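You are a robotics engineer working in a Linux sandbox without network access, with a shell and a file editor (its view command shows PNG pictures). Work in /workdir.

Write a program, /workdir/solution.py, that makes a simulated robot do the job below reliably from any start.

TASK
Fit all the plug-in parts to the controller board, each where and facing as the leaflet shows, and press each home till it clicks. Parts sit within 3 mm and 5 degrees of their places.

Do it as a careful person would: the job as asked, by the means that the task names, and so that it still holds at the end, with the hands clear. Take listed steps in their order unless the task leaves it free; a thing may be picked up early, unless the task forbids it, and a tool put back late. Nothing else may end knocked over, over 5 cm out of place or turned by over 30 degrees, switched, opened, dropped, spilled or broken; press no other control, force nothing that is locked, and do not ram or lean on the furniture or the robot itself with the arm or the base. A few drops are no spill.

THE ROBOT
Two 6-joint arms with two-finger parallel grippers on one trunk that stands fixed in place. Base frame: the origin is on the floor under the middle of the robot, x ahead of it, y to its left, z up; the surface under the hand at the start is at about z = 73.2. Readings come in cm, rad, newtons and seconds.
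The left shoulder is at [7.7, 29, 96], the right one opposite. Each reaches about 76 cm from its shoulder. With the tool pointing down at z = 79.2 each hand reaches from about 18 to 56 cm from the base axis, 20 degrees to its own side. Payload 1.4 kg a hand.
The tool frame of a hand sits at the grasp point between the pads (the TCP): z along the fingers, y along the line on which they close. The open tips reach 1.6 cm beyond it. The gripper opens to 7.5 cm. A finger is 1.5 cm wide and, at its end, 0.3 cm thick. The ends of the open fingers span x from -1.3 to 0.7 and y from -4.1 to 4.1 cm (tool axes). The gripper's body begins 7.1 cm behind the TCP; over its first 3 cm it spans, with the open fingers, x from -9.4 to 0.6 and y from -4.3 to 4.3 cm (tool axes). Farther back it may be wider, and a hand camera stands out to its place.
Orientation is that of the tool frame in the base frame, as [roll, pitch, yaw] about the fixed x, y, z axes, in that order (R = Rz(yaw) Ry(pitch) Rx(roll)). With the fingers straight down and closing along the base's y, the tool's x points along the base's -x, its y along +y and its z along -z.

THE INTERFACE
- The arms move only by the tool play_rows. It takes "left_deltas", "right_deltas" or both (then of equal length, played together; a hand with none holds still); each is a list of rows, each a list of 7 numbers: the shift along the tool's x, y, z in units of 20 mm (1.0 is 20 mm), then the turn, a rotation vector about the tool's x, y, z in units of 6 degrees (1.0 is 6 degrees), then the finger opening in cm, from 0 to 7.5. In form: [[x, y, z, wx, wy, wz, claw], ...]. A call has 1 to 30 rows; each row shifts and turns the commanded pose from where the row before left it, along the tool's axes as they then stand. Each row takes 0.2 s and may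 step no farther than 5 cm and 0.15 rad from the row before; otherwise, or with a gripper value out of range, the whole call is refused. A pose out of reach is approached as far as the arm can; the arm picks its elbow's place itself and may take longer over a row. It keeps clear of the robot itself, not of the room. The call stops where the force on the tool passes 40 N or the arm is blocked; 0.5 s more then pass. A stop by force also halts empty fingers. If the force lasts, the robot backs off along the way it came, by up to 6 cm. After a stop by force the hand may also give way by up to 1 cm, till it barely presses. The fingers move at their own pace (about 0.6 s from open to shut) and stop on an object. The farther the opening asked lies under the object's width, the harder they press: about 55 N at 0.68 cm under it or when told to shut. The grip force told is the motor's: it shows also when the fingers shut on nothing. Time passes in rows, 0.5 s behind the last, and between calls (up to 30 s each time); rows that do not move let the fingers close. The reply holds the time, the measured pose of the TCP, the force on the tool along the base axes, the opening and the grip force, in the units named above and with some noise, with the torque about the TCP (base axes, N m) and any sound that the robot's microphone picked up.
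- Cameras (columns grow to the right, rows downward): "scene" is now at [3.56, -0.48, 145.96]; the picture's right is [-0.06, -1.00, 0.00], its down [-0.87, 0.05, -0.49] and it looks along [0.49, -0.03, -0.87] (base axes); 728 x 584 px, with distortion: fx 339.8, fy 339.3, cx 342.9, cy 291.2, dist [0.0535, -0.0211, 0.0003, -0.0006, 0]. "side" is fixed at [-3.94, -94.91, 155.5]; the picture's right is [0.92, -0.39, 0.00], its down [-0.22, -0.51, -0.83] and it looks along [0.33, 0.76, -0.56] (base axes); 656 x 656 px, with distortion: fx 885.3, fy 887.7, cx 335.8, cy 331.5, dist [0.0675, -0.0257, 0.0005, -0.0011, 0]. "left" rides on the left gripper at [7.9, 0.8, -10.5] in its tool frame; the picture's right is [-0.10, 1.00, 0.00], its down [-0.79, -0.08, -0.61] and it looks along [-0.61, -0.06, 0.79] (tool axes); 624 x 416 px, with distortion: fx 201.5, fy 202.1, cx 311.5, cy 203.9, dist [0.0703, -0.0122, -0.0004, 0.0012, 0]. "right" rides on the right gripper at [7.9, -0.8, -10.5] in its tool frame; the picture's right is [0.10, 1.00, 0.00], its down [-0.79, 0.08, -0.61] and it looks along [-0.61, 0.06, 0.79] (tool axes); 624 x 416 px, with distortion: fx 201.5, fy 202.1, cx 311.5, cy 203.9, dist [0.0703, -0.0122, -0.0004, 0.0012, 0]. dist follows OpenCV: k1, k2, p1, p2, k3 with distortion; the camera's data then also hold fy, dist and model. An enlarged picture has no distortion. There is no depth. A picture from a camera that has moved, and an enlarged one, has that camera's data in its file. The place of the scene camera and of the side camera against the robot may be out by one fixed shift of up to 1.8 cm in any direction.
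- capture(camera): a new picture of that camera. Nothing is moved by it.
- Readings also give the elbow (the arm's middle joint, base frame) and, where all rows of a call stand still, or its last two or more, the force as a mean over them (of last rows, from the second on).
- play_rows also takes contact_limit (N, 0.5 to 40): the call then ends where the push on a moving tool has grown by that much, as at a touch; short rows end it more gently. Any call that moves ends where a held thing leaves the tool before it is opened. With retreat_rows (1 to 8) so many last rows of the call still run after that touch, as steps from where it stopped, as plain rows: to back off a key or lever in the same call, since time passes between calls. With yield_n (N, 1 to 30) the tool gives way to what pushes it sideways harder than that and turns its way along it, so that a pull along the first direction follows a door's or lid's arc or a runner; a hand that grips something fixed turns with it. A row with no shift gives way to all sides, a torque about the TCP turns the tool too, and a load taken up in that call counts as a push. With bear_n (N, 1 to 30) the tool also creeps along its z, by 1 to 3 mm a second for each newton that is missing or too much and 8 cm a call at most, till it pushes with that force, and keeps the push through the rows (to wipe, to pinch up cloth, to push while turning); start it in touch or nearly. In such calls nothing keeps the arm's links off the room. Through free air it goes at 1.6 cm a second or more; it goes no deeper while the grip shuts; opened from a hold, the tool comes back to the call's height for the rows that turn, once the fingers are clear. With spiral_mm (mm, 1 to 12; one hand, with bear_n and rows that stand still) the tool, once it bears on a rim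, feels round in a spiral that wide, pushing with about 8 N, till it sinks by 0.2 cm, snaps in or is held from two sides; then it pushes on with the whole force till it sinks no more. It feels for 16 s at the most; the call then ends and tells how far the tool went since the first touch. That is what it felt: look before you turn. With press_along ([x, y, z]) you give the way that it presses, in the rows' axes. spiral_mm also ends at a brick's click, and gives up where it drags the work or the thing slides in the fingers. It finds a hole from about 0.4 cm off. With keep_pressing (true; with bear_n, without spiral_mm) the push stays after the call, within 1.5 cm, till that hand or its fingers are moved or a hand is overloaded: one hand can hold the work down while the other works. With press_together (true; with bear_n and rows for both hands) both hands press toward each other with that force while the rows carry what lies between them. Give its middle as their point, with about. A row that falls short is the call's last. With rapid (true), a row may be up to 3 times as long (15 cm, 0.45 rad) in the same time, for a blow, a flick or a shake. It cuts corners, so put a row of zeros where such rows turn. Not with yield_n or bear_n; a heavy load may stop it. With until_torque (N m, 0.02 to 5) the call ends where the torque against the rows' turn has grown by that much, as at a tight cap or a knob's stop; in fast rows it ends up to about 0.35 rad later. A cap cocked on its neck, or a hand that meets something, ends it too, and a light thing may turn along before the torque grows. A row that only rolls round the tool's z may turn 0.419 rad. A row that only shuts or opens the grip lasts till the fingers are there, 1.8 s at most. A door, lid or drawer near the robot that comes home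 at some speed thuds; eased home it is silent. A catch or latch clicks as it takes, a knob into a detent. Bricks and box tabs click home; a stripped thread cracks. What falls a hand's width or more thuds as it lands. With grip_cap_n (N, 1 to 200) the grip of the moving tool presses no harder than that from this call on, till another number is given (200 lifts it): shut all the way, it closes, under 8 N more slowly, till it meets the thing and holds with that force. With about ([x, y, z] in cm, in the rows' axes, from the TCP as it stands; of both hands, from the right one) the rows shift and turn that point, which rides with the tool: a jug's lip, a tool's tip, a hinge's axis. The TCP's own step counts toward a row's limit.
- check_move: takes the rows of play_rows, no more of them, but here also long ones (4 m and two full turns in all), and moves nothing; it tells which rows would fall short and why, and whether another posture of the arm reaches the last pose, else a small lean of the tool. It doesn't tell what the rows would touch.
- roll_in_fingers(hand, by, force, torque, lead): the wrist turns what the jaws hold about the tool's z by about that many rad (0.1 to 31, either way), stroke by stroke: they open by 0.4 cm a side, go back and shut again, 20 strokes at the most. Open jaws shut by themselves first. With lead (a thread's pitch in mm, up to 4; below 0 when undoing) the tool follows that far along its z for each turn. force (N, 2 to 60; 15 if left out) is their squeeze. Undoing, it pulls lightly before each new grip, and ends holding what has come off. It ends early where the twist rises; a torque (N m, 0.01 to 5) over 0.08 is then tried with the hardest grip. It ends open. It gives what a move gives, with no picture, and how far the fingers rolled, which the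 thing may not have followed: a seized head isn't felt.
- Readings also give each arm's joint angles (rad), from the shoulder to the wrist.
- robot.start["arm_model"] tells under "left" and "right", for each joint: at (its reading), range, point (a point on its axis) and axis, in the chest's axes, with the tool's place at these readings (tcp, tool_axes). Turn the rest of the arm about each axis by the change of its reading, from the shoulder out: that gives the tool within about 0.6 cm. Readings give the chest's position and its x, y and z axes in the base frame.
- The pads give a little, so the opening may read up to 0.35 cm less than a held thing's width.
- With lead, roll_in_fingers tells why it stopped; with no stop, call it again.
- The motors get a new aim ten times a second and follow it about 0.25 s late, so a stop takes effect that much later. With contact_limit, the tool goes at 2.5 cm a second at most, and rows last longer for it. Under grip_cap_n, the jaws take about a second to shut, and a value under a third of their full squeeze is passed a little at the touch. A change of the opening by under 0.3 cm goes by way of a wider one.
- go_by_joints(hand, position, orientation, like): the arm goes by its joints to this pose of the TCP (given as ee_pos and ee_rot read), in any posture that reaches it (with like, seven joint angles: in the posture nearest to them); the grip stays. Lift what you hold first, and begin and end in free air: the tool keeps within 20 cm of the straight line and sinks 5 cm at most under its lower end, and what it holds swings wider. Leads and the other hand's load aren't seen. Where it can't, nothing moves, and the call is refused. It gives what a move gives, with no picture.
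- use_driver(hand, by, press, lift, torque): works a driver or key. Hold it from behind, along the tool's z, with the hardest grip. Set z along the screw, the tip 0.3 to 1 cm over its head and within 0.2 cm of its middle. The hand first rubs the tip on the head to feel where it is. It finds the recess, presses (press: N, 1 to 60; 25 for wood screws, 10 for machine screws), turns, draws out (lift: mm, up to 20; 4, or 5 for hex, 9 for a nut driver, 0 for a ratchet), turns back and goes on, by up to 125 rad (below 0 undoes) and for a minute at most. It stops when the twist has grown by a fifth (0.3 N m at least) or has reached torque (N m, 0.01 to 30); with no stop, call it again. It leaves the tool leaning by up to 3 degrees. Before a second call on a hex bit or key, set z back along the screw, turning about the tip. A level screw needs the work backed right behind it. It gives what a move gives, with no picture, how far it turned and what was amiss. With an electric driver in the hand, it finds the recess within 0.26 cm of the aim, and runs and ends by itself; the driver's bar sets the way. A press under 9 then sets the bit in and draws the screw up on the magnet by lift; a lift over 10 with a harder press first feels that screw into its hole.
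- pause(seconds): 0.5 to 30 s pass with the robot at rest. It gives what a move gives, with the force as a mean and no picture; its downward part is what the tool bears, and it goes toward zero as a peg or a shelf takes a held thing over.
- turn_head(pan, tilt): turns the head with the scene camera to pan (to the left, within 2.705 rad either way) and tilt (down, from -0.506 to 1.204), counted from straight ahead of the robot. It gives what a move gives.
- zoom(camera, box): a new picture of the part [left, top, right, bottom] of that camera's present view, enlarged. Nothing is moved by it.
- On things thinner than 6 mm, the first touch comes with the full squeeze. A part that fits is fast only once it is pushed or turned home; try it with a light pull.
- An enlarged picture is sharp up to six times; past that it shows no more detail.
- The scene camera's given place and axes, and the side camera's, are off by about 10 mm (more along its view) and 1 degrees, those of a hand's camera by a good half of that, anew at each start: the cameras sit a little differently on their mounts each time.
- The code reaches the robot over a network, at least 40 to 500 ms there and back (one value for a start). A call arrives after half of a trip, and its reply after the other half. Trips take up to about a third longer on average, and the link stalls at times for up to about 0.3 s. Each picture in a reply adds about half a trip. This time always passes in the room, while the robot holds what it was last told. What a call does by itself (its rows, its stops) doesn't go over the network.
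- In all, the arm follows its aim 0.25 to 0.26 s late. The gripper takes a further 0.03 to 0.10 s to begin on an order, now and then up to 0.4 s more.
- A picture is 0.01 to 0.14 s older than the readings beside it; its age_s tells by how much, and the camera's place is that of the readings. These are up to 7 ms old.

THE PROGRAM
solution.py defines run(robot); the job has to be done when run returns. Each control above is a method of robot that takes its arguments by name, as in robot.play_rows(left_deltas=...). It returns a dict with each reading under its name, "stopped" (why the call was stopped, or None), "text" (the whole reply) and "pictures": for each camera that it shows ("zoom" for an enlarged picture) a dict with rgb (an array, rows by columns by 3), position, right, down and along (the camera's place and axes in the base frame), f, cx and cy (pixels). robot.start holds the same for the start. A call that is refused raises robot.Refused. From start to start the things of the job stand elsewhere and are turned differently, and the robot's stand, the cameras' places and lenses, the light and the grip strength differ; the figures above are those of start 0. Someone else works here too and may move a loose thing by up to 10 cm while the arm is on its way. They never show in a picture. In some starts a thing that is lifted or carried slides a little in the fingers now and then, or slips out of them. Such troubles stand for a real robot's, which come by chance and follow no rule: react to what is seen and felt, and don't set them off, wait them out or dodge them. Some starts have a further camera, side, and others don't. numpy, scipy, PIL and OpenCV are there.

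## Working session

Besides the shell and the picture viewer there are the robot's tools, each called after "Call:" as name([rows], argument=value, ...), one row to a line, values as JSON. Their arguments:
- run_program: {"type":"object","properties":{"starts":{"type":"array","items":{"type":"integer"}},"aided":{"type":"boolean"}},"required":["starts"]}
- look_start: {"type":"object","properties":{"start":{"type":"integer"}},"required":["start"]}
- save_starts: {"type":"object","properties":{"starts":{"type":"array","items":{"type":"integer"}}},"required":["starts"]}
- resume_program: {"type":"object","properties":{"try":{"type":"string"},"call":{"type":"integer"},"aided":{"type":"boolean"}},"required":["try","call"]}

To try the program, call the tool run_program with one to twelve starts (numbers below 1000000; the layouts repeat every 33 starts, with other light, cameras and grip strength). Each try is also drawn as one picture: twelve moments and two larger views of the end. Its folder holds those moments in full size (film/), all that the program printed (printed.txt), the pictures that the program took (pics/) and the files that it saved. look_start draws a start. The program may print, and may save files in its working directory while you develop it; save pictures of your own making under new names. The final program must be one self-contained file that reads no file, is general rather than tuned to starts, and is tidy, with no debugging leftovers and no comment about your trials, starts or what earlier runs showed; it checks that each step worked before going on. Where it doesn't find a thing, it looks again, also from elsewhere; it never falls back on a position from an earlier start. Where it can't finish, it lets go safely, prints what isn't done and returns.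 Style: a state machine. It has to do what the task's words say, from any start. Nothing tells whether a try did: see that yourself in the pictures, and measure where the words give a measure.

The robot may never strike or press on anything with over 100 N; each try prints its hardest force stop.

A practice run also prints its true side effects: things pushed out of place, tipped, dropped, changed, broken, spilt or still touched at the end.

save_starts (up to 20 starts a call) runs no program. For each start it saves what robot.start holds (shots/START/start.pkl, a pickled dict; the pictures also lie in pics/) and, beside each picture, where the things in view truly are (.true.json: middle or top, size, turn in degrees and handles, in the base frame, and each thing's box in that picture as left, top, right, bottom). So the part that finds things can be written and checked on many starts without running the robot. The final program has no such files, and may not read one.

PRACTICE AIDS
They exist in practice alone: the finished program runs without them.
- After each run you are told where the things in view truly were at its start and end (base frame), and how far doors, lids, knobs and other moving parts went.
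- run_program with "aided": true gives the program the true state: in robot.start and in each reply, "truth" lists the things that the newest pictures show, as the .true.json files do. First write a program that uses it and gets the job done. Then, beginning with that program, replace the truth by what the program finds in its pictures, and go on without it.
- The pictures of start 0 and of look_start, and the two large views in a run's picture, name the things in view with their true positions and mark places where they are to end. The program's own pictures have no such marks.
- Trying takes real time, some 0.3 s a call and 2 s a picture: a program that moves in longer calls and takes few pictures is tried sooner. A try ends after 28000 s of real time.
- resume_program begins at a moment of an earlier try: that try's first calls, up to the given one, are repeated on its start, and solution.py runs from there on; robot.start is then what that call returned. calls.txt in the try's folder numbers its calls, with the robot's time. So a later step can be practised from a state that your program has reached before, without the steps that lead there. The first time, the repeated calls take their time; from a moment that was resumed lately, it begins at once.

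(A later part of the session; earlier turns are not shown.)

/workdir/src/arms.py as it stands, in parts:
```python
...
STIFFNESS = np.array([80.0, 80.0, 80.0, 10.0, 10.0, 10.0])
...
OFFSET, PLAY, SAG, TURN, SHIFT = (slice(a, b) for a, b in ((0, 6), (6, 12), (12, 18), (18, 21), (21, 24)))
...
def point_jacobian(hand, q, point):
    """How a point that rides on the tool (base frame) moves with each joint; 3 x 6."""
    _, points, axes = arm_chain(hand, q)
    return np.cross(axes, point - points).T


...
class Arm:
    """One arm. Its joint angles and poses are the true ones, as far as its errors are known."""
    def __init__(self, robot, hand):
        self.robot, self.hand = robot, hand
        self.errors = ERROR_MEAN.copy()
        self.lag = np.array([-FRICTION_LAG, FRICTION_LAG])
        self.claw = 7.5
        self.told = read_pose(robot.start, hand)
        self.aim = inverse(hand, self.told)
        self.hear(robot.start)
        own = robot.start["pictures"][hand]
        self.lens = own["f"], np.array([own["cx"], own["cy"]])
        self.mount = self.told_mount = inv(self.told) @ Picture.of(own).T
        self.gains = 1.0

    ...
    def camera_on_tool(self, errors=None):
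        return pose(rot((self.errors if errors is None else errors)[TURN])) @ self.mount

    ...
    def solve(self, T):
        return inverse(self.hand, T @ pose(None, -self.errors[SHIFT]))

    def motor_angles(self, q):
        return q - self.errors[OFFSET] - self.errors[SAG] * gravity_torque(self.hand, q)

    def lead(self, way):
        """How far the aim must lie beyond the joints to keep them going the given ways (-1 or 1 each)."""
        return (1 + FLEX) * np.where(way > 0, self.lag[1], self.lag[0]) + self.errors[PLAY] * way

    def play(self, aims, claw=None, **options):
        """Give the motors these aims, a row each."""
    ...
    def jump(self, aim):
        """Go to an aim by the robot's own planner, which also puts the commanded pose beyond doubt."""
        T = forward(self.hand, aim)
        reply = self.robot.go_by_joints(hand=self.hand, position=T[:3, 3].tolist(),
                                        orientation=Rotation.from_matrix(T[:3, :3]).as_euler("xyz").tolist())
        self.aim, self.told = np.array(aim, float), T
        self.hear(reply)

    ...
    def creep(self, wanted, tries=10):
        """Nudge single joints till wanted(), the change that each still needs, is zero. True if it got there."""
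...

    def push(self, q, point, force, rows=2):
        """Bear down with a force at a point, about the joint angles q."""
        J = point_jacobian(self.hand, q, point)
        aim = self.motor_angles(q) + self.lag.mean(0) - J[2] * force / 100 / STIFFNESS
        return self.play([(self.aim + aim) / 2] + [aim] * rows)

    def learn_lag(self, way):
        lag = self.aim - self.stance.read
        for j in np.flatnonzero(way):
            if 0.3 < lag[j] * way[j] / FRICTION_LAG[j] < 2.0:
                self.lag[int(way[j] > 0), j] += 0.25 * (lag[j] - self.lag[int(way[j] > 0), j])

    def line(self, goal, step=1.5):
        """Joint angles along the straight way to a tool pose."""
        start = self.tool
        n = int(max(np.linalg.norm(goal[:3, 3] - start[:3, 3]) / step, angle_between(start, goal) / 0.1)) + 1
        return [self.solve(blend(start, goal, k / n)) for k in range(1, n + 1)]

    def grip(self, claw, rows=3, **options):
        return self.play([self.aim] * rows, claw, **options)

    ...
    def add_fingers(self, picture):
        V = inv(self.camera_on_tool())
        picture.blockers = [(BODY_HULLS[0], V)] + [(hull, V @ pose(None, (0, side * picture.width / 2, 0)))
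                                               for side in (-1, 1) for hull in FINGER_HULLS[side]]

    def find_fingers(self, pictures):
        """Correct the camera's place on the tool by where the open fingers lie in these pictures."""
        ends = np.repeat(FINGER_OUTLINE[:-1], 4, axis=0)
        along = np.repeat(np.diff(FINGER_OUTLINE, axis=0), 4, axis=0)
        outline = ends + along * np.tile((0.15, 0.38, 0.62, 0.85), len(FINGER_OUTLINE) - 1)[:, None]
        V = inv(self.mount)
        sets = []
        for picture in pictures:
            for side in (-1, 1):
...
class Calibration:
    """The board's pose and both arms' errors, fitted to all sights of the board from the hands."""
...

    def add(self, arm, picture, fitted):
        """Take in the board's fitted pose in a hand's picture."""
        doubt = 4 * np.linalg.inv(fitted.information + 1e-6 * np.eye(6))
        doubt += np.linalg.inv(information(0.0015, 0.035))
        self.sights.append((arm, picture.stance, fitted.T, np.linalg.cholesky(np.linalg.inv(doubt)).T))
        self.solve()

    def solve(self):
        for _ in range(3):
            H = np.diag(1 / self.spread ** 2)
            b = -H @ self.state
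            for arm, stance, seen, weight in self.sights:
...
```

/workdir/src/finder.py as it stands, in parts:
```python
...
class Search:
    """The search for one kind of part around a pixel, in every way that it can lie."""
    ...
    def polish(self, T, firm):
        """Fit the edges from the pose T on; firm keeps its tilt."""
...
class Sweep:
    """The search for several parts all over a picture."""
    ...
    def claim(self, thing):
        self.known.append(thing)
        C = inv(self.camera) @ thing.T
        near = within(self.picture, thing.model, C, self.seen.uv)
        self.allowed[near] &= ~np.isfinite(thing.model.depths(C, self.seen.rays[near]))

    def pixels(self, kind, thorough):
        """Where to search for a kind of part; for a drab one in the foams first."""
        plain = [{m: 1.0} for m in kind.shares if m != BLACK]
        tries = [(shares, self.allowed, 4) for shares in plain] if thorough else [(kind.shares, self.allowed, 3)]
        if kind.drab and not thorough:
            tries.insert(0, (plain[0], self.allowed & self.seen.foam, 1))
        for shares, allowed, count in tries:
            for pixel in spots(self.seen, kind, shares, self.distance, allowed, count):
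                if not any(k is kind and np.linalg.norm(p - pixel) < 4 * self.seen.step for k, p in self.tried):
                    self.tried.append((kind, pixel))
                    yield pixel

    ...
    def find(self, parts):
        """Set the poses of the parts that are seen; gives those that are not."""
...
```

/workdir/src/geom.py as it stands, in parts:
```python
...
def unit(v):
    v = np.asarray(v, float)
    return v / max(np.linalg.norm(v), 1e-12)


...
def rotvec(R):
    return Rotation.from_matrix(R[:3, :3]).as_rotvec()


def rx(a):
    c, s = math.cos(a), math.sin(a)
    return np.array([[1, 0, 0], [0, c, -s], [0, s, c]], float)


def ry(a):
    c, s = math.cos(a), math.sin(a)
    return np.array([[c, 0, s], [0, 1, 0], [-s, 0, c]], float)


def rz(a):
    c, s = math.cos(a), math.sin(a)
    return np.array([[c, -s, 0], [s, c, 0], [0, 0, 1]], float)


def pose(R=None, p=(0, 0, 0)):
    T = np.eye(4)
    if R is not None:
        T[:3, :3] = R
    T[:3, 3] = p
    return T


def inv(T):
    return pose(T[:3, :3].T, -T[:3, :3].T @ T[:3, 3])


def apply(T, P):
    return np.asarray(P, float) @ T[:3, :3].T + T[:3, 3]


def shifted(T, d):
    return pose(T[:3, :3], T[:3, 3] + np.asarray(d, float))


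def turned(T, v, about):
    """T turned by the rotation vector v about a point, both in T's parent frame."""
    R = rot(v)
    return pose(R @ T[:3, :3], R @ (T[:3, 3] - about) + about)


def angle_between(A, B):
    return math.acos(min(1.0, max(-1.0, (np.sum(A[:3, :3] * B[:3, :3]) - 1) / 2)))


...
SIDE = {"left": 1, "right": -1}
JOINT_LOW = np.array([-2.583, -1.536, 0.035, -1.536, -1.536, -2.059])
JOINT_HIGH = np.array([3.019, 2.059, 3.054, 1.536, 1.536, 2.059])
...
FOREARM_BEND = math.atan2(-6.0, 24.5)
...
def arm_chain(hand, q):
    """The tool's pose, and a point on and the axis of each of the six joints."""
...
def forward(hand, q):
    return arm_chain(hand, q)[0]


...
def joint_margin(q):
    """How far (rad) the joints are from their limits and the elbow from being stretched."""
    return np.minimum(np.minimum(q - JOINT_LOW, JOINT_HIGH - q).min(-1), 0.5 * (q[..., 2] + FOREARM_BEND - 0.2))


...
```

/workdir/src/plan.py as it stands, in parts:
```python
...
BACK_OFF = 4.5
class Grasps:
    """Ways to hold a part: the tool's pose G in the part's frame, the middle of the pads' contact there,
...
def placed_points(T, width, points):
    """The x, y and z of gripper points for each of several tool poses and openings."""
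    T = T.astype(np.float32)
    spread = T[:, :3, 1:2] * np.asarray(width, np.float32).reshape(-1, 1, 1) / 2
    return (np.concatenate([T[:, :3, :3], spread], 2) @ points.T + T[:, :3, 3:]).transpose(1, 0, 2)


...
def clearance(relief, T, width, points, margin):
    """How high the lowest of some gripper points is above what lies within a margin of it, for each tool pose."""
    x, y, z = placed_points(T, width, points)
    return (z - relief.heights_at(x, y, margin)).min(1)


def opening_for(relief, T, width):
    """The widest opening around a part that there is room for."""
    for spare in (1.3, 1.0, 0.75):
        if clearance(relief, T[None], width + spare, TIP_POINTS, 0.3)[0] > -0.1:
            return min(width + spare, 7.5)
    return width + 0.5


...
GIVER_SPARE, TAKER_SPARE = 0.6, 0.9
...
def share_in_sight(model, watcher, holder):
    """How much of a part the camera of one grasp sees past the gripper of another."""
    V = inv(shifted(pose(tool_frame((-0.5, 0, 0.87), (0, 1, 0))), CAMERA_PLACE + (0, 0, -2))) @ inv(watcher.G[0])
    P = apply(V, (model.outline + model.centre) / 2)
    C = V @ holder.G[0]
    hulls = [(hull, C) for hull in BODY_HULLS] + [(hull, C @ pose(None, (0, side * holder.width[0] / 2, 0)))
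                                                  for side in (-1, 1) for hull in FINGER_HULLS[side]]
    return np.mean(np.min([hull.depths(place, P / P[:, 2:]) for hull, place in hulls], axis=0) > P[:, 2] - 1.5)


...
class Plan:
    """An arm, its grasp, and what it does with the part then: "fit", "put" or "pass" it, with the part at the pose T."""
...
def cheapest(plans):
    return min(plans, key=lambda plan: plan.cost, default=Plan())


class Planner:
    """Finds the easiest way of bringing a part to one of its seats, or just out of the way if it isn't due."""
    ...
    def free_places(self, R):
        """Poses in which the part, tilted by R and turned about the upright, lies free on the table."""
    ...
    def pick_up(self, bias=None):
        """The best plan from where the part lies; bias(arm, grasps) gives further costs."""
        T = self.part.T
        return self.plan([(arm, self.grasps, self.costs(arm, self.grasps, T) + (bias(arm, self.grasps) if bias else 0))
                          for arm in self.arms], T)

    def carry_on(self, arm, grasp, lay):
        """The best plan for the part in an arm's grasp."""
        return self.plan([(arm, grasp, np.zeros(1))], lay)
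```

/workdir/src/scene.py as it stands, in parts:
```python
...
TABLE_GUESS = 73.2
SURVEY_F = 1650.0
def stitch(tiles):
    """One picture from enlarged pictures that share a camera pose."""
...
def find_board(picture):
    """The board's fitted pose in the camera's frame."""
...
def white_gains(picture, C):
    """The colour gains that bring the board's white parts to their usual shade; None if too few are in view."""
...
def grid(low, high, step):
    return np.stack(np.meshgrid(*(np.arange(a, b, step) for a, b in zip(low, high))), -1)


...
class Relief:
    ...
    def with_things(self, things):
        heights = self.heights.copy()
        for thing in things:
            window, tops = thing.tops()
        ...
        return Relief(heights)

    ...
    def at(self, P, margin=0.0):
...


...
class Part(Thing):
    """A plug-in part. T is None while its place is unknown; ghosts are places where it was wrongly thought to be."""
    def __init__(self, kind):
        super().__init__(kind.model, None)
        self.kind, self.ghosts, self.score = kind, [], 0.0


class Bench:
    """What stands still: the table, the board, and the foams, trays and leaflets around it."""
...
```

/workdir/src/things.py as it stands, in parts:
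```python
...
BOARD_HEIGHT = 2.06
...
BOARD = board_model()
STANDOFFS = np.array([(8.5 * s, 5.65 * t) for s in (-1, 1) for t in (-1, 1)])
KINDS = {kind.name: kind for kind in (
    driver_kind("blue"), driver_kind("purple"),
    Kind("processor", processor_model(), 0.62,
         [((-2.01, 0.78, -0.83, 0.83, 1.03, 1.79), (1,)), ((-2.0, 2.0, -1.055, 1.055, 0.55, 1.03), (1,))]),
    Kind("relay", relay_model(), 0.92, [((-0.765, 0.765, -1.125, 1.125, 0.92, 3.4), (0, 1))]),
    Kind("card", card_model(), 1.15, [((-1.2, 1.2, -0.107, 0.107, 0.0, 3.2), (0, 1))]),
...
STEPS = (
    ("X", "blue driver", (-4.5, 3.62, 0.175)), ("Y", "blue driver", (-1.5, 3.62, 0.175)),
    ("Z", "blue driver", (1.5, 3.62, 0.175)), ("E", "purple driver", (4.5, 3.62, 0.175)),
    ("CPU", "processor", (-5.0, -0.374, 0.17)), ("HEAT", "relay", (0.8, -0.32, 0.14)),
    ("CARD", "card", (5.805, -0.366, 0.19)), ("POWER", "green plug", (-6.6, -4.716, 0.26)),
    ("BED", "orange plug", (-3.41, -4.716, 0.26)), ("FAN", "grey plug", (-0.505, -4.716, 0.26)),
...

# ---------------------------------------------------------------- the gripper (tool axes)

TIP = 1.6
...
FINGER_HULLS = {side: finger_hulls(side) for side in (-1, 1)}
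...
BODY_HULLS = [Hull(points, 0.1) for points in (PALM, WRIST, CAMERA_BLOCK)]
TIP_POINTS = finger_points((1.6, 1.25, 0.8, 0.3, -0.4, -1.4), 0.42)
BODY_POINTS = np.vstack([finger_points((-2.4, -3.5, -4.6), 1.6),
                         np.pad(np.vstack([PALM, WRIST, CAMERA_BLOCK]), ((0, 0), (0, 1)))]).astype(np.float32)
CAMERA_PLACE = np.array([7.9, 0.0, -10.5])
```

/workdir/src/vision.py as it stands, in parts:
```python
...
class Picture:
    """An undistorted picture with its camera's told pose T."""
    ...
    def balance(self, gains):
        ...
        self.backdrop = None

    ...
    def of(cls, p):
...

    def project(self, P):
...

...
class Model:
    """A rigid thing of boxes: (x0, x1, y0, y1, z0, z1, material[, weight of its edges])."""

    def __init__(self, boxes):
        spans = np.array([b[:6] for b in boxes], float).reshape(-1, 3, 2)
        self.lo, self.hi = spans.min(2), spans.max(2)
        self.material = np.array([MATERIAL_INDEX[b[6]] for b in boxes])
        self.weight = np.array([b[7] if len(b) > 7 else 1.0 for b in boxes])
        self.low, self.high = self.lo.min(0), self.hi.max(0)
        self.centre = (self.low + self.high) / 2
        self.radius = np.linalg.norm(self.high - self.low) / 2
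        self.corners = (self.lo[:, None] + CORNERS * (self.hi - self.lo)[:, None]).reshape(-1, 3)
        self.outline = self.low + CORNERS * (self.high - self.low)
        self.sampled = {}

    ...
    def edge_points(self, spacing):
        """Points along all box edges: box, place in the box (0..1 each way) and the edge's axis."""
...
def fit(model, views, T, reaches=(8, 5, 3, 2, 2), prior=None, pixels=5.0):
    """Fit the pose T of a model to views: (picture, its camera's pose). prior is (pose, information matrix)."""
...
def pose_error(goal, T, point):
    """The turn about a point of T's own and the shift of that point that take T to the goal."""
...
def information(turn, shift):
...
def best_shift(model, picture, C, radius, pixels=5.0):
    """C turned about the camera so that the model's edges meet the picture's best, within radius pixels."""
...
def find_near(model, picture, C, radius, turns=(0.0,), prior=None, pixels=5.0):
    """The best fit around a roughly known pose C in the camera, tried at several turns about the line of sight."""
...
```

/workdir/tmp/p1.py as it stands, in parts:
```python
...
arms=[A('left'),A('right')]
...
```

```bash
cd /workdir; python3 - <<'E'
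s=open('src/vision.py').read()
s=s.replace('''    def __init__(self, boxes):
        spans =''','''    def __init__(self, boxes):
        self.boxes = boxes
        spans =''')
open('src/vision.py','w').write(s)

s=open('src/things.py').read()
s=s.replace('''# ---------------------------------------------------------------- the gripper (tool axes)''','''
def board_with(steps):
    """The board's model with the parts of these steps in their places, less their pins."""
    boxes = list(BOARD.boxes)
    for _, name, place in steps:
        boxes += [(*(np.array(b[:6]) + np.repeat(place, 2)), *b[6:]) for b in KINDS[name].model.boxes if b[5] > KINDS[name].depth]
    return Model(boxes)


# ---------------------------------------------------------------- the gripper (tool axes)''')
open('src/things.py','w').write(s)

s=open('src/arms.py').read()
s=s.replace('''    def add(self, arm, picture, fitted):
        """Take in the board's fitted pose in a hand's picture."""
        doubt = 4 * np.linalg.inv(fitted.information + 1e-6 * np.eye(6))
        doubt += np.linalg.inv(information(0.0015, 0.035))
        self.sights.append((arm, picture.stance, fitted.T, np.linalg.cholesky(np.linalg.inv(doubt)).T))
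        self.solve()
''','''    def add(self, arm, picture, fitted):
        """Take in the board's fitted pose in a hand's picture."""
        doubt = 4 * np.linalg.inv(fitted.information + 1e-6 * np.eye(6))
        doubt += np.linalg.inv(information(0.0015, 0.035))
        self.sights.append((arm, picture.stance, fitted.T, np.linalg.cholesky(np.linalg.inv(doubt)).T))
        self.solve()

    def fix_board(self):
        """Keep the board's pose as it is from now on."""
        self.first_guess, self.state[:4], self.spread[:4] = self.board, 0.0, 1e-4
''')
a=s.index('    def push(self');b=s.index('    def learn_lag')
s=s[:a]+'''    def push(self, q, point, force, rows=2):
        """Exert a force (base axes) at a point, about the joint angles q."""
        torque = point_jacobian(self.hand, q, point).T @ np.asarray(force, float) / 100
        aim = self.motor_angles(q) + self.lag.mean(0) + torque / STIFFNESS
        return self.play([(self.aim + aim) / 2] + [aim] * rows)

    def reach(self, goal, within=np.inf, **options):
        """Go straight to a tool pose, and make up for a miss of more than so much. Gives the miss that is left."""
        self.move(self.line(goal), **options)
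        for _ in range(3):
            if np.linalg.norm(self.tool[:3, 3] - goal[:3, 3]) < within:
                break
            self.move([self.solve(goal)])
        return np.linalg.norm(self.tool[:3, 3] - goal[:3, 3])

'''+s[b:]
open('src/arms.py','w').write(s)

s=open('src/plan.py').read()
s=s.replace('''    def carry_on(self''','''    def snatch(self):
        """The best plan that grips the part across whichever way there is room, to set it down in the open."""
        T, model = self.part.T, self.part.model
        corners, found = apply(T, model.corners), []
        height = max(corners[:, 2].min() + 0.08, corners[:, 2].max() - 1.2)
        for yaw, lean, aside in itertools.product(np.arange(24) * math.pi / 12, (0.0, 0.25, 0.5), (-0.6, -0.3, 0.0, 0.3, 0.6)):
            R = rz(yaw) @ ry(math.pi - lean)
            across = corners @ R[:, 1]
            tip = self.part.middle + aside * rz(yaw)[:, 0]
            tip += R[:, 1] * ((across.max() + across.min()) / 2 - tip @ R[:, 1])
            tip[2] = height + 0.54 * math.sin(lean)
            if np.ptp(across) < 6.5:
                found.append((inv(T) @ pose(R, tip - R @ (-0.09, 0, TIP)), model.centre, np.ptp(across),
                              1.5 * abs(aside) + np.ptp(across) + lean, -1))
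        plans, grasps = [], Grasps(*map(np.array, zip(*found)))
        for arm in self.arms:
            costs = self.costs(arm, grasps, T)
            grasp = grasps[[costs.argmin()]]
            plans += [Plan(costs.min() + cost + self.costs(arm, grasp, place)[0], arm, grasp, "drop", place)
                      for cost, place in self.free_places(T[:3, :3])]
        return cheapest(plans)

    def carry_on(self''')
s+='''

# ---------------------------------------------------------------- the way out for a part that is stuck in the board

class WayOut:
    """The easiest ways between the sockets to the board's edge, in the board's frame."""

    CELL, LOW, HIGH = 0.2, np.array([-14.0, -11.0]), np.array([14.0, 11.0])
    MOVES = [(i, j) for i in (-1, 0, 1) for j in (-1, 0, 1) if i or j]

    def __init__(self, relief, board, size):
        spots = grid(self.LOW, self.HIGH, self.CELL).transpose(1, 0, 2)
        heights = relief.at(apply(board, np.pad(spots, ((0, 0), (0, 0), (0, 1)))), 0.1) - board[2, 3]
        room = cv2.distanceTransform((heights < 0.2).astype(np.uint8), cv2.DIST_L2, 5) * self.CELL
        below = np.linalg.norm(spots[:, :, None] - STANDOFFS, axis=3).min(2)
        toll = 1 + 25 * np.maximum(1.35 - room, 0) ** 2 + 25 * np.maximum(1.8 - below, 0) ** 2
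        self.costs = np.where((np.abs(spots) - BOARD.hi[0, :2]).max(2) > size + 0.6, 0.0, 1e6)
        for _ in range(150):
            for move in self.MOVES:
                self.costs = np.minimum(self.costs, np.roll(self.costs, move, (0, 1)) + toll * math.hypot(*move))

    def heading(self, point):
        """The way to go from a point."""
        start = cell = np.clip(((point[:2] - self.LOW) / self.CELL).round().astype(int), 6, np.array(self.costs.shape) - 7)
        for _ in range(5):
            if self.costs[tuple(cell)] > 0:
                cell = cell + min(self.MOVES, key=lambda move: self.costs[tuple(cell + move)])
        return unit(np.append(cell - start + 0.01 * point[:2] / (9, 6), 0))
'''
open('src/plan.py','w').write(s)
E
cat > src/moves.py <<'E'
from plan import *

# ---------------------------------------------------------------- moves and looks that the job's states share

PARK = np.array([-0.8, -0.1, 1.75, 1.25, 0.0, 0.0])
TRAVEL_HEIGHT = 9.0
UP = np.array([0.0, 0.0, 1.0])
ALL_POINTS = np.vstack([TIP_POINTS[::4], BODY_POINTS])


class Trouble(Exception):
    """A step has not worked; the job lets go and looks afresh."""


def back(T, distance):
    return T @ pose(None, (0, 0, -distance))


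def within_limits(arm, q):
    low, high = JOINT_LOW + arm.errors[OFFSET] + 0.03, JOINT_HIGH + arm.errors[OFFSET] - 0.03
    low[2] = 0.2 - FOREARM_BEND
    return np.clip(q, low, high)


def room_along(arm, other, relief, path, load):
    """The least room that a gripper and its load (points in tool axes) have along a way through joint angles."""
    tools = np.array([forward(arm.hand, a + (b - a) * s) for a, b in zip(path, path[1:])
                      for s in np.linspace(0, 1, int(np.abs(b - a).max() / 0.05) + 2)])
    points = np.vstack([ALL_POINTS, np.pad(load, ((0, 0), (0, 1)))]).astype(np.float32)
    x, y, z = placed_points(inv(other.tool) @ tools, arm.claw, points)
    gaps = [hull.gap(x, y, z) for hull in BODY_HULLS] + [hull.gap(x, np.abs(y) - other.width / 2, z) for hull in FINGER_HULLS[1]]
    return min(clearance(relief, tools, arm.claw, points, 1.0).min(), np.min(gaps))


def travel(arm, other, relief, table, goal, load=np.zeros((0, 3)), **options):
    """Go to a tool pose, over the things on the table and round the other gripper."""
    def above(T, height):
        return within_limits(arm, arm.solve(shifted(T, UP * max(table + height - T[2, 3], 0))))

    start, end, ways = arm.joints, within_limits(arm, arm.solve(goal)), []
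    for cost, height in enumerate((0, TRAVEL_HEIGHT, TRAVEL_HEIGHT + 4, TRAVEL_HEIGHT + 9)):
        a, b = above(arm.tool, height), above(goal, height)
        ways.append((cost, [a, b]))
        for extra, detour in enumerate(((0, -0.25, 0.1), (-0.25, -0.25, 0.2), (-0.5, -0.5, 0.3))):
            ways.append((cost + extra + 1.5, [a, (a + b) / 2 + (*detour, 0, 0, 0), b]))
    enough = min(2.5, *(room_along(arm, other, relief, [q, q], load) - 0.2 for q in (start, end)))
    best = -np.inf, None
    for _, way in sorted(ways, key=lambda w: w[0]):
        path = [start] + [q for q in way if min(np.abs(q - start).max(), np.abs(q - end).max()) > 0.02] + [end]
        inner = [start + (path[1] - start) * min(1, 0.12 / np.abs(path[1] - start).max()), *path[1:-1],
                 end + (path[-2] - end) * min(1, 0.12 / np.abs(path[-2] - end).max())] if np.abs(end - start).max() > 0.3 else None
        room = room_along(arm, other, relief, path, load) - enough
        if inner is not None:
            room = min(room, room_along(arm, other, relief, inner, load) - min(enough + 1.0, 2.5))
        best = max(best, (room, path), key=lambda found: found[0])
        if room >= 0:
            break
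    arm.move(best[1][1:], **options)


def board_views(arm, bench):
    """Tool poses from which a hand's camera has the whole board before it, with joints as unlike as may be."""
    views = []
    for yaw, lean, side in itertools.product(np.radians(np.arange(-150, 151, 30)), (-0.35, 0, 0.35), (-0.35, 0, 0.35)):
        R = rz(yaw) @ ry(math.pi - lean) @ rx(side)
        T = pose(R, bench.board.T[:3, 3] - R @ apply(arm.mount, (0, 0, 27)) + R[:, 0] * 4)
        q = arm.solve(T)
        if joint_margin(q) > 0.15 and clearance(bench.relief, T[None], 7.5, ALL_POINTS, 4.0)[0] > 5:
            views.append((T, q))
    chosen = [views.pop(int(np.argmax([joint_margin(q) - 0.2 * abs(q[5]) for _, q in views])))]
    while views and len(chosen) < 7:
        apart = [min(np.linalg.norm((q - p) * (1, 1, 1, 1, 1, 0.5)) for _, p in chosen) for _, q in views]
        chosen.append(views.pop(int(np.argmax(apart))))
    return [T for T, _ in chosen]


def zoom_for(model, distance):
    return float(np.clip(0.8 * distance / (model.radius + 2.0), 2.0, 4.5))


def locate(arm, part, bench, others):
    """A part's pose as a hand's camera sees it near its expected place; None if it isn't there."""
    distance = np.linalg.norm(part.middle - arm.camera()[:3, 3])
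    picture = arm.look(part.middle, zoom_for(part.model, distance))
    camera, model, known = arm.camera(), part.model, bench.things + others
    V = inv(camera)
    start = camera @ best_shift(model, picture, V @ part.T, 1.2 * picture.f / distance)
    middle = apply(start, model.centre)
    search = Search(part.kind, picture, camera, picture.project(apply(V, middle)), bench, known)
    found = [search.polish(T, False) for T in (start, turned(start, math.pi * start[:3, 2], middle))]
    found[0].score += 0.04
    if max(s.score for s in found) < 1.25 or max(s.edges for s in found) < 0.72:
        sweep = Sweep(picture, camera, bench, others, distance)
        for pixel in [picture.project(apply(V, part.middle))] + list(sweep.pixels(part.kind, False))[:2]:
            search = Search(part.kind, picture, camera, pixel, bench, known)
            found.append(search.polish(search.best()[0].T, False))
            found[-1].score -= 0.06 + 0.03 * np.linalg.norm(apply(found[-1].T, model.centre) - part.middle)
    best = max(found, key=lambda s: s.score)
    return best.T if best.score > 0.75 else None


class Hold:
    """A part in an arm's fingers, with its pose C in that hand's camera."""

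    def __init__(self, arm, part, grasp, T):
        """T is where the part was as the fingers closed; they square it up and bring it to their middle."""
        self.arm, self.part, self.grasp, self.lay = arm, part, grasp, part.T
        P = inv(arm.tool) @ T
        contact = apply(P, grasp.contact[0])
        across = P[:3, :3] @ grasp.G[0, :3, 1]
        P = shifted(turned(P, np.cross(across, (0, 1, 0)), contact), (0, -contact[1], 0))
        self.C = self.anchor = inv(arm.camera_on_tool()) @ P
        self.width, self.support = arm.width, None

    @property
    def T(self):
        return self.arm.camera() @ self.C

    @property
    def G(self):
        """The tool's pose in the part's frame."""
        return inv(self.arm.camera_on_tool() @ self.C)

    @property
    def load(self):
        return apply(inv(self.G), self.part.model.outline)

    def firmness(self, turn, shift):
        """The information that the pads give: they let the part turn and slide only in their own plane."""
        R = np.kron(np.eye(2), self.arm.camera_on_tool()[:3, :3])
        return R.T @ information((0.02, turn, 0.02), (shift, 0.08, shift)) @ R

    def see(self, picture):
        """Follow the part in a picture of its hand's camera. False if it isn't in the fingers."""
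        model, views, tool = self.part.model, [(picture, np.eye(4))], inv(self.arm.camera_on_tool())
        best = fit(model, views, self.C, (7, 4, 3, 2, 2), (self.anchor, self.firmness(0.03, 0.15)))
        if self.support is None or best.support < 0.85 * self.support:
            contact, reach = apply(self.C, self.grasp.contact[0]), 0.7 * picture.f / 14
            for angle in (0, 0.1, -0.1, 0.22, -0.22, 0.4, -0.4):
                start = best_shift(model, picture, turned(self.C, angle * tool[:3, 1], contact), reach)
                start = shifted(start, -tool[:3, 1] * (tool[:3, 1] @ (apply(start, self.grasp.contact[0]) - contact)) * 0.5)
                got = fit(model, views, start, (7, 4, 3, 2, 2), (start, self.firmness(0.08, 0.25)))
                if got.support > best.support + 0.06 and got.count > 0.5 * best.count:
                    best, self.anchor = got, got.T
                if best.support > 0.7:
                    break
            if self.support is None:
                self.anchor = best.T
            self.support = best.support
        self.C = best.T
        picture.blockers.append((model, self.C))
        return best.support > 0.33
E
cat > src/job.py <<'E'
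from moves import *

# ---------------------------------------------------------------- the job's states

class Job:
    """Each state does one step, checks it and gives the next state."""

    TRIES = 10

    def __init__(self, robot):
        self.robot = robot
        self.arms = [Arm(robot, hand) for hand in SIDE]
        self.loose = [Part(KINDS[name]) for _, name, _ in STEPS]
        self.fitted, self.given_up = {}, set()
        self.tries = [0] * len(STEPS)
        self.bench = self.calibration = self.board_model = self.head_view = None
        self.step = self.part = self.due = self.planner = self.plan = self.hold = self.seen = None

    def run(self):
        state = self.begin
        while state is not None:
            try:
                state = state()
            except Trouble as trouble:
                print("Trying again:", trouble)
                state = self.recover

    # ------------------------------------------------------------ helpers

    def other(self, arm):
        return self.arms[arm is self.arms[0]]

    def others(self, part):
        return [p for p in self.loose + list(self.fitted.values()) if p is not part and p.T is not None]

    def seats(self, step):
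        seat = self.bench.board.T @ pose(None, STEPS[step][2])
        return [seat, seat @ pose(rz(math.pi))][:1 + KINDS[STEPS[step][1]].reversible]

    def step_of(self, part):
        """The first open step for a part's kind."""
        return next(k for k, step in enumerate(STEPS) if step[1] == part.kind.name and k not in self.fitted)

    def planner_for(self, part, due, without=None):
        others = [p for p in self.others(part) if p is not without]
        return Planner(self.arms, self.bench, part, others, self.seats(self.step_of(part)), due)

    def travel(self, arm, goal, **options):
        held = self.hold if self.hold is not None and self.hold.arm is arm else None
        relief = self.bench.relief.with_things(self.others(self.hold and self.hold.part))
        if held:
            options["load"] = held.load
        travel(arm, self.other(arm), relief, self.bench.table, goal, pace=1.2 if held else 1.8, **options)

    def park(self, arm):
        if np.abs(arm.joints - PARK).max() > 0.2:
            self.travel(arm, forward(arm.hand, PARK), rest=0)

    def over_board(self, part, margin):
        P = apply(inv(self.bench.board.T) @ part.T, part.model.points(*part.model.edge_points(0.5)[:2]))
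        return bool(np.all(np.abs(P[:, :2]) < BOARD.hi[0, :2] + margin, axis=1).any())

    def stuck(self, part):
        """Whether a part reaches both over and under the board."""
        heights = apply(part.T, part.model.corners)[:, 2] - self.bench.board.T[2, 3]
        return self.over_board(part, 0.1) and heights.min() < -0.5 and heights.max() > 0

    def rested(self, part, T):
        """A pose as a hand sees it, brought to the height of what the part lies on."""
        corners = apply(T, part.model.corners)
        gap = (corners[:, 2] - self.bench.relief.at(corners)).min()
        return shifted(T, -UP * gap) if abs(gap) < 0.55 else T

    def survey(self):
        """Take the head camera's enlarged picture of the bench and find the board in it."""
        for pan, tilt in ((0.0, 1.05), (0.0, 0.95), (0.25, 1.1), (-0.25, 1.1)):
            self.robot.turn_head(pan=pan, tilt=tilt)
            lens, tiles = self.robot.start["pictures"]["scene"], []
            half = np.array(lens["rgb"].shape[1::-1]) / SURVEY_F / 2
            for middle in itertools.product((-0.6, -0.19, 0.22, 0.63), (-0.135, 0.2)):
                frame = np.concatenate([middle - half, middle + half]) * lens["f"] + [lens["cx"], lens["cy"]] * 2
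                tiles.append(Picture.of(self.robot.zoom(camera="scene", box=frame.round().astype(int).tolist())["pictures"]["zoom"]))
            picture = stitch(tiles)
            board = find_board(picture) if self.head_view is None else self.board_again(picture)
            if board.support > 0.4:
                if self.head_view is None:
                    self.gains = white_gains(picture, board.T)
                picture.balance(self.gains)
                self.head_view = picture, board.T
                return True
        return False

    def board_again(self, picture):
        earlier, C = self.head_view
        return find_near(self.board_model, picture, inv(picture.T) @ earlier.T @ C, 12, prior=information(0.01, 0.5), pixels=4.0)

    # ------------------------------------------------------------ getting ready

    def begin(self):
        for arm in self.arms:
            arm.jump(PARK)
        if not self.survey():
            print("The board is not to be seen.")
            return self.finish
        picture, C = self.head_view
        T = picture.T @ C
        board = pose(rz(math.atan2(T[1, 0], T[0, 0])), (*T[:2, 3], TABLE_GUESS + BOARD_HEIGHT))
        self.bench, self.board_model = Bench(picture, board @ inv(C), board), BOARD
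        self.calibration = Calibration(self.arms, board)
        return self.calibrate

    def calibrate(self):
        """Learn each arm's errors from views of the board."""
        for arm in self.arms:
            good, gains = 0, []
            for k, view in enumerate(board_views(arm, self.bench)):
                self.travel(arm, view, rest=2)
                picture = arm.look(None, 2.4)
                if k == 0:
                    arm.find_fingers([picture])
                    arm.add_fingers(picture)
                turns = (0,) if good > 1 else (0, -0.06, 0.06, -0.12, 0.12)
                got = find_near(BOARD, picture, inv(arm.camera()) @ self.calibration.board, 30 if good > 1 else 90, turns)
                if got.support > 0.5:
                    self.calibration.add(arm, picture, got)
                    gains.append(white_gains(picture, got.T))
                    good += 1
                if good == 4:
                    break
            arm.gains = np.median([g for g in gains if g is not None] or [1.0], axis=0)
            self.park(arm)
        self.calibration.fix_board()
        picture, C = self.head_view
        self.bench = Bench(picture, self.calibration.board @ inv(C), self.calibration.board)
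        return self.find_parts

    def look_around(self):
        for arm in self.arms:
            self.park(arm)
        self.survey()
        return self.find_parts

    def find_parts(self):
        """Keep the loose parts that still lie where they were, and search for the others."""
        picture, C = self.head_view
        sweep = Sweep(picture, self.bench.board.T @ inv(C), self.bench, list(self.fitted.values()), 85.0)
        for part in self.loose:
            if part.T is not None and not sweep.confirm(part):
                part.T = None
        sweep.find([part for part in self.loose if part.T is None])
        return self.choose

    # ------------------------------------------------------------ choosing

    def choose(self):
        """First clear the board of loose parts, then take the leaflet's next step."""
        open_steps = [k for k in range(len(STEPS)) if k not in self.fitted and k not in self.given_up]
        if not open_steps:
            return self.finish
        self.step = open_steps[0]
        name, kind, _ = STEPS[self.step]
        if self.tries[self.step] >= self.TRIES:
            self.given_up.add(self.step)
            return self.choose
        placed = [part for part in self.loose if part.T is not None]
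        in_the_way = [part for part in placed if self.over_board(part, 0.5) and part.moves < 6]
        if in_the_way:
            self.part, self.due = max(in_the_way, key=lambda p: p.middle[2] - 9 * self.stuck(p) - 3 * p.moves), False
            self.part.moves += 1
            return self.approach
        parts = [part for part in placed if part.kind.name == kind]
        if not parts:
            self.tries[self.step] += 1
            return self.look_around
        self.part, self.due = min(parts, key=lambda p: self.planner_for(p, True).pick_up().cost), True
        return self.approach

    def plan_pick(self):
        """The plan for the chosen part; if it can't be had, one for the part that is in its way."""
        def walkable(arm, grasps):
            tools = self.part.T @ grasps.G
            off_centre = np.linalg.norm(apply(self.part.T, grasps.contact)[:, :2] - self.part.middle[:2], axis=1)
            return 8 * (1 + tools[:, 2, 2]) + 2 * off_centre + 2 * grasps.cost + 3 * (np.abs(arm.solve(tools)[:, 5]) > 1.6)

        self.planner = self.planner_for(self.part, self.due)
        plan = self.planner.pick_up(walkable if self.stuck(self.part) else None)
        if plan.cost < np.inf:
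            return plan
        near = [p for p in self.others(self.part) if p in self.loose and p.moves < 6]
        for blocker in sorted(near, key=lambda p: np.linalg.norm(p.middle - self.part.middle) - p.model.radius):
            if self.planner_for(self.part, self.due, blocker).pick_up().cost < np.inf:
                planner = self.planner_for(blocker, False)
                plan = planner.pick_up()
                if plan.cost < np.inf:
                    self.part, self.due, self.planner = blocker, False, planner
                    blocker.moves += 1
                    return plan
        return self.planner.snatch()

    # ------------------------------------------------------------ picking up

    def approach(self):
        """Bring a hand before the part and look at it from there, till the grasp suits what is seen."""
        self.plan = self.plan_pick()
        for _ in range(4):
            if self.plan.cost == np.inf:
                raise Trouble("no way to pick up the " + self.part.kind.name)
            part, arm, grasp = self.part, self.plan.arm, self.plan.grasp
            self.park(self.other(arm))
            tool = part.T @ grasp.G[0]
            self.travel(arm, back(tool, BACK_OFF), claw=min(grasp.width[0] + 1.3, 7.5), rest=2)
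            self.seen = locate(arm, part, self.bench, self.others(part))
            if self.seen is None:
                part.ghosts.append(part.middle)
                part.T = None
                raise Trouble("the %s isn't where it was" % part.kind.name)
            part.T, part.ghosts = self.rested(part, self.seen), []
            self.plan = self.plan_pick()
            if self.part is part and self.plan.arm is arm:
                better = part.T @ self.plan.grasp.G[0]
                if angle_between(better, tool) < 0.65 and np.linalg.norm(better[:3, 3] - tool[:3, 3]) < 4:
                    return self.grasp
                if self.plan.action != "drop" and grasp.family[0] >= 0 and angle_between(part.T @ grasp.G[0], tool) < 0.3:
                    self.plan = self.planner.plan([(arm, grasp, self.planner.costs(arm, grasp, part.T))], part.T)
                    if self.plan.cost < np.inf:
                        return self.grasp
                    self.plan = self.plan_pick()
        raise Trouble("no steady view of the " + self.part.kind.name)

    def grasp(self):
        part, arm, grasp, relief = self.part, self.plan.arm, self.plan.grasp, self.planner.relief
        planned, tool = part.T @ grasp.G[0], self.seen @ grasp.G[0]
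        claw = opening_for(relief, planned, grasp.width[0])
        depth = TIP - apply(inv(grasp.G[0]), grasp.contact[0])[2]
        arm.reach(back(tool, 2 * depth + 0.6), 0.12 if claw < grasp.width[0] + 0.9 else 0.3, claw=claw)
        floor = clearance(relief, planned[None], claw, TIP_POINTS, 0.0)[0]
        touch_floor = floor < 0.16 and depth < 0.25
        arm.reach(shifted(tool, -UP * 0.3 * touch_floor), 0.6 if touch_floor else 0.15, pace=0.5)
        arm.grip(0.0, 4)
        if arm.width < min(grasp.width[0] - 0.6, 0.7):
            raise Trouble("the fingers missed the " + part.kind.name)
        self.hold = Hold(arm, part, grasp, self.seen)
        return self.loosen if self.stuck(part) else self.lift

    def lift(self):
        arm = self.hold.arm
        start = arm.tool
        if self.plan.action == "drop" and self.over_board(self.part, 0.3) and self.part.middle[2] < self.bench.board.T[2, 3]:
            board = self.bench.board.T
            beyond = apply(inv(board), self.part.middle)[:2]
            k = int(np.argmax(np.abs(beyond) - BOARD.hi[0, :2]))
            arm.reach(shifted(start, 1.2 * np.sign(beyond[k]) * board[:3, k] + 0.3 * UP), pace=0.4)
        arm.reach(shifted(arm.tool, 3.5 * UP), pace=0.6)
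        if arm.tool[2, 3] < start[2, 3] + 1.2:
            if self.over_board(self.part, 0.5):
                return self.loosen
            raise Trouble("the %s doesn't come up" % self.part.kind.name)
        return self.put_down if self.plan.action == "drop" else self.inspect

    def loosen(self):
        """Walk a part that is stuck in the board out over its edge, twisting it to and fro under a push."""
        arm, board = self.hold.arm, self.bench.board.T
        way = WayOut(self.planner.relief, board, np.linalg.norm(self.part.model.high[:2]))
        tool, contact = arm.tool, apply(inv(self.hold.G), self.hold.grasp.contact[0])
        start = apply(tool, contact)
        for stroke in range(70):
            here = apply(arm.tool, contact)
            if here[2] > start[2] + 0.7:
                arm.reach(shifted(arm.tool, 2.5 * UP), pace=0.6)
                return self.inspect
            if arm.width < 0.6 * self.hold.width:
                break
            twisted = turned(tool, UP * 0.33 * (-1) ** stroke, start)
            q = arm.solve(shifted(twisted, (*(here - start)[:2], 0)))
            heading = board[:3, :3] @ way.heading(apply(inv(board), here))
            near_edge = (np.abs(apply(inv(board), here)[:2]) - BOARD.hi[0, :2]).max() > 0
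            arm.push(q, here, 7 * heading + 8 * UP if near_edge else 12 * heading)
        self.part.T = self.hold.T
        self.hold = None
        raise Trouble("the %s is still stuck" % self.part.kind.name)

    def inspect(self):
        """See how the part lies in the fingers, and decide what to do with it."""
        hold = self.hold
        if not hold.see(hold.arm.look(apply(hold.T, self.part.model.centre), zoom_for(self.part.model, 15))):
            raise Trouble("the %s isn't in the fingers as it should be" % self.part.kind.name)
        self.plan = self.planner.carry_on(hold.arm, hold.grasp.at(hold.G), hold.lay)
        if self.plan.cost == np.inf:
            raise Trouble("no way on with the " + self.part.kind.name)
        return {"fit": self.align, "put": self.put_down, "pass": self.pass_over}[self.plan.action]

    # ------------------------------------------------------------ putting down and passing on

    def put_down(self):
        hold, arm = self.hold, self.hold.arm
        tool = self.plan.T @ hold.G
        self.travel(arm, shifted(tool, 2 * UP))
        arm.reach(shifted(tool, -0.3 * UP), pace=0.35)
        self.part.T = self.rested(self.part, hold.T)
        self.let_go(arm, opening_for(self.planner.relief, tool, hold.width + 0.1))
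        self.tries[self.step] += 0.5 * self.due
        return self.choose

    def let_go(self, arm, claw):
        arm.play([arm.aim] * 4, np.linspace(arm.width + 0.35, claw, 4))
        self.hold = None
        arm.reach(back(arm.tool, 1.5), pace=0.4, rest=0)
        arm.reach(back(arm.tool, BACK_OFF - 1.5))

    def pass_over(self):
        hold, giver, taker, taken, model = self.hold, self.plan.arm, self.plan.taker, self.plan.taken, self.part.model
        self.travel(giver, self.plan.T @ hold.G)
        if not hold.see(giver.look(apply(hold.T, model.centre), zoom_for(model, 15))):
            raise Trouble("the %s has slipped" % self.part.kind.name)
        T = hold.T
        self.travel(taker, back(T @ taken.G[0], BACK_OFF), claw=min(taken.width[0] + TAKER_SPARE, 7.5), rest=2)
        depth = TIP - apply(inv(taken.G[0]), taken.contact[0])[2]
        for reach, distance in ((1.2, 2 * depth + 0.7), (0.4, 0.0)):
            picture = taker.look(apply(T, model.centre), zoom_for(model, 17))
            V, fingers = inv(taker.camera()), picture.blockers
            picture.blockers = fingers + gripper_hulls(V @ T @ hold.G, giver.width)
            C = best_shift(model, picture, V @ T, reach * picture.f / 17)
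            picture.blockers = fingers + gripper_hulls(C @ hold.G, giver.width)
            got = fit(model, [(picture, np.eye(4))], C, (7, 4, 3, 2, 2), (C, information(0.02, 0.25)))
            if got.support < 0.33:
                raise Trouble("the other hand doesn't see the " + self.part.kind.name)
            T = taker.camera() @ got.T
            taker.reach(back(T @ taken.G[0], distance), 0.12, pace=0.5)
        taker.grip(0.0, 4)
        if taker.width < taken.width[0] - 0.6:
            raise Trouble("the other hand missed the " + self.part.kind.name)
        passed = Hold(taker, self.part, taken, T)
        passed.lay = hold.lay
        self.let_go(giver, hold.width + GIVER_SPARE + 0.1)
        self.hold = passed
        self.park(giver)
        return self.inspect

    # ------------------------------------------------------------ fitting

    def sight(self, reach, learn=False):
        """Look at the held part and the board together. Gives the pose of the part's seat as this arm sees it."""
        hold, arm, model = self.hold, self.hold.arm, self.part.model
        picture = arm.look((apply(hold.T, model.centre) + 2 * self.plan.T[:3, 3]) / 3, zoom_for(model, 16))
        if not hold.see(picture):
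            raise Trouble("the %s has slipped" % self.part.kind.name)
        C = inv(arm.camera()) @ self.seen @ inv(self.plan.T) @ self.bench.board.T
        got = board_in(self.board_model, picture, C, apply(inv(self.bench.board.T), self.plan.T[:3, 3]), reach)
        if got.support < 0.3:
            raise Trouble("the board is hidden")
        self.seen = arm.camera() @ got.T @ inv(self.bench.board.T) @ self.plan.T
        return inv(self.seen) @ hold.T

    def align(self):
        """Set the pins lightly on the socket, again and again till the picture shows them in its mouth."""
        hold, arm, kind = self.hold, self.hold.arm, self.part.kind
        self.seen = self.plan.T
        self.travel(arm, self.seen @ pose(None, UP * (kind.depth + 1.2)) @ hold.G, rest=2)
        self.sight(0.8)
        for attempt in range(12):
            rim = self.seen @ pose(None, UP * kind.depth)
            arm.reach(shifted(rim, 0.45 * UP) @ hold.G, 0.25, pace=0.5)
            self.q = land(hold, rim)
            arm.push(self.q, hold.T[:3, 3], -7 * UP)
            off = self.sight(0.4)
            misses = np.abs(apply(off, kind.feet) - kind.feet)[:, :2].max(0)
            if (misses < 0.1).all():
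                return self.press
            arm.reach(shifted(arm.tool, 1.0 * UP), pace=0.6, rest=0)
        raise Trouble("the %s doesn't find its socket" % kind.name)

    def press(self):
        hold, arm = self.hold, self.hold.arm
        clicked = False
        for force in (14, 19, 24, 29, 34):
            clicked = "snap" in arm.push(self.q, hold.T[:3, 3], -force * UP)
            if clicked or arm.reply["stopped"]:
                break
        self.sight(0.4)
        arm.push(arm.joints if arm.reply["stopped"] else arm.solve(self.seen @ hold.G), hold.T[:3, 3], -1 * UP, 1)
        if not clicked:
            arm.reach(shifted(arm.tool, 2.0 * UP), pace=0.6)
            self.tries[self.step] += 2
            if self.tries[self.step] >= self.TRIES:
                raise Trouble("the %s doesn't click" % self.part.kind.name)
            return self.align
        self.let_go(arm, opening_for(self.planner.relief, self.plan.T @ hold.G, hold.width + 0.1))
        return self.verify

    def verify(self):
        """See that the part stays home with the fingers off it."""
        part, arm = self.part, self.plan.arm
        picture = arm.look(self.plan.T[:3, 3], zoom_for(part.model, 19))
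        C = inv(arm.camera()) @ self.seen
        got = find_near(part.model, picture, C, 12, prior=information(0.03, 0.15))
        picture.blockers.append((part.model, got.T))
        place = apply(inv(self.bench.board.T), self.plan.T[:3, 3])
        board = board_in(self.board_model, picture, C @ inv(self.plan.T) @ self.bench.board.T, place, 0.3)
        off = inv(self.plan.T) @ self.bench.board.T @ inv(board.T) @ got.T
        part.T = self.plan.T @ off
        if got.support < 0.33 or np.linalg.norm(off[:3, 3]) > 0.4 or angle_between(off, np.eye(4)) > 0.1:
            raise Trouble("the %s isn't home" % part.kind.name)
        part.T = self.plan.T
        self.loose.remove(part)
        self.fitted[self.step] = part
        self.board_model = board_with([STEPS[k] for k in self.fitted])
        print("Fitted the %s (%s)." % (part.kind.name, STEPS[self.step][0]))
        return self.choose

    # ------------------------------------------------------------ trouble, and the end

    def recover(self):
        """Set down what is held, get the hands clear and look afresh."""
        self.tries[self.step] += 1
        if self.hold is not None:
            hold, arm = self.hold, self.hold.arm
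            self.park(self.other(arm))
            arm.reach(shifted(arm.tool, 2.5 * UP))
            self.part.T = None
            self.plan = self.planner.set_down(arm, hold.grasp.at(hold.G))
            if self.plan.cost < np.inf:
                self.put_down()
            else:
                self.let_go(arm, min(hold.width + 1.5, 7.5))
        for arm in self.arms:
            if arm.tool[2, 3] < self.bench.table + 5.5:
                arm.grip(min(max(arm.claw, arm.width + 0.7), 7.5))
                arm.reach(back(arm.tool, 3.0), pace=0.6)
        return self.look_around

    def finish(self):
        if self.bench is not None:
            for arm in self.arms:
                self.park(arm)
        for k, (name, kind, _) in enumerate(STEPS):
            if k not in self.fitted:
                print("Not done: the %s (%s)." % (kind, name))


def run(robot):
    Job(robot).run()
E
python3 - <<'E'
s=open('/workdir/src/moves.py').read()
s+='''

def board_in(model, picture, C, place, reach):
    """The board's fitted pose in a hand's picture. It is turned as in C, with its point place within reach of there."""
    distance = apply(C, place)[2]
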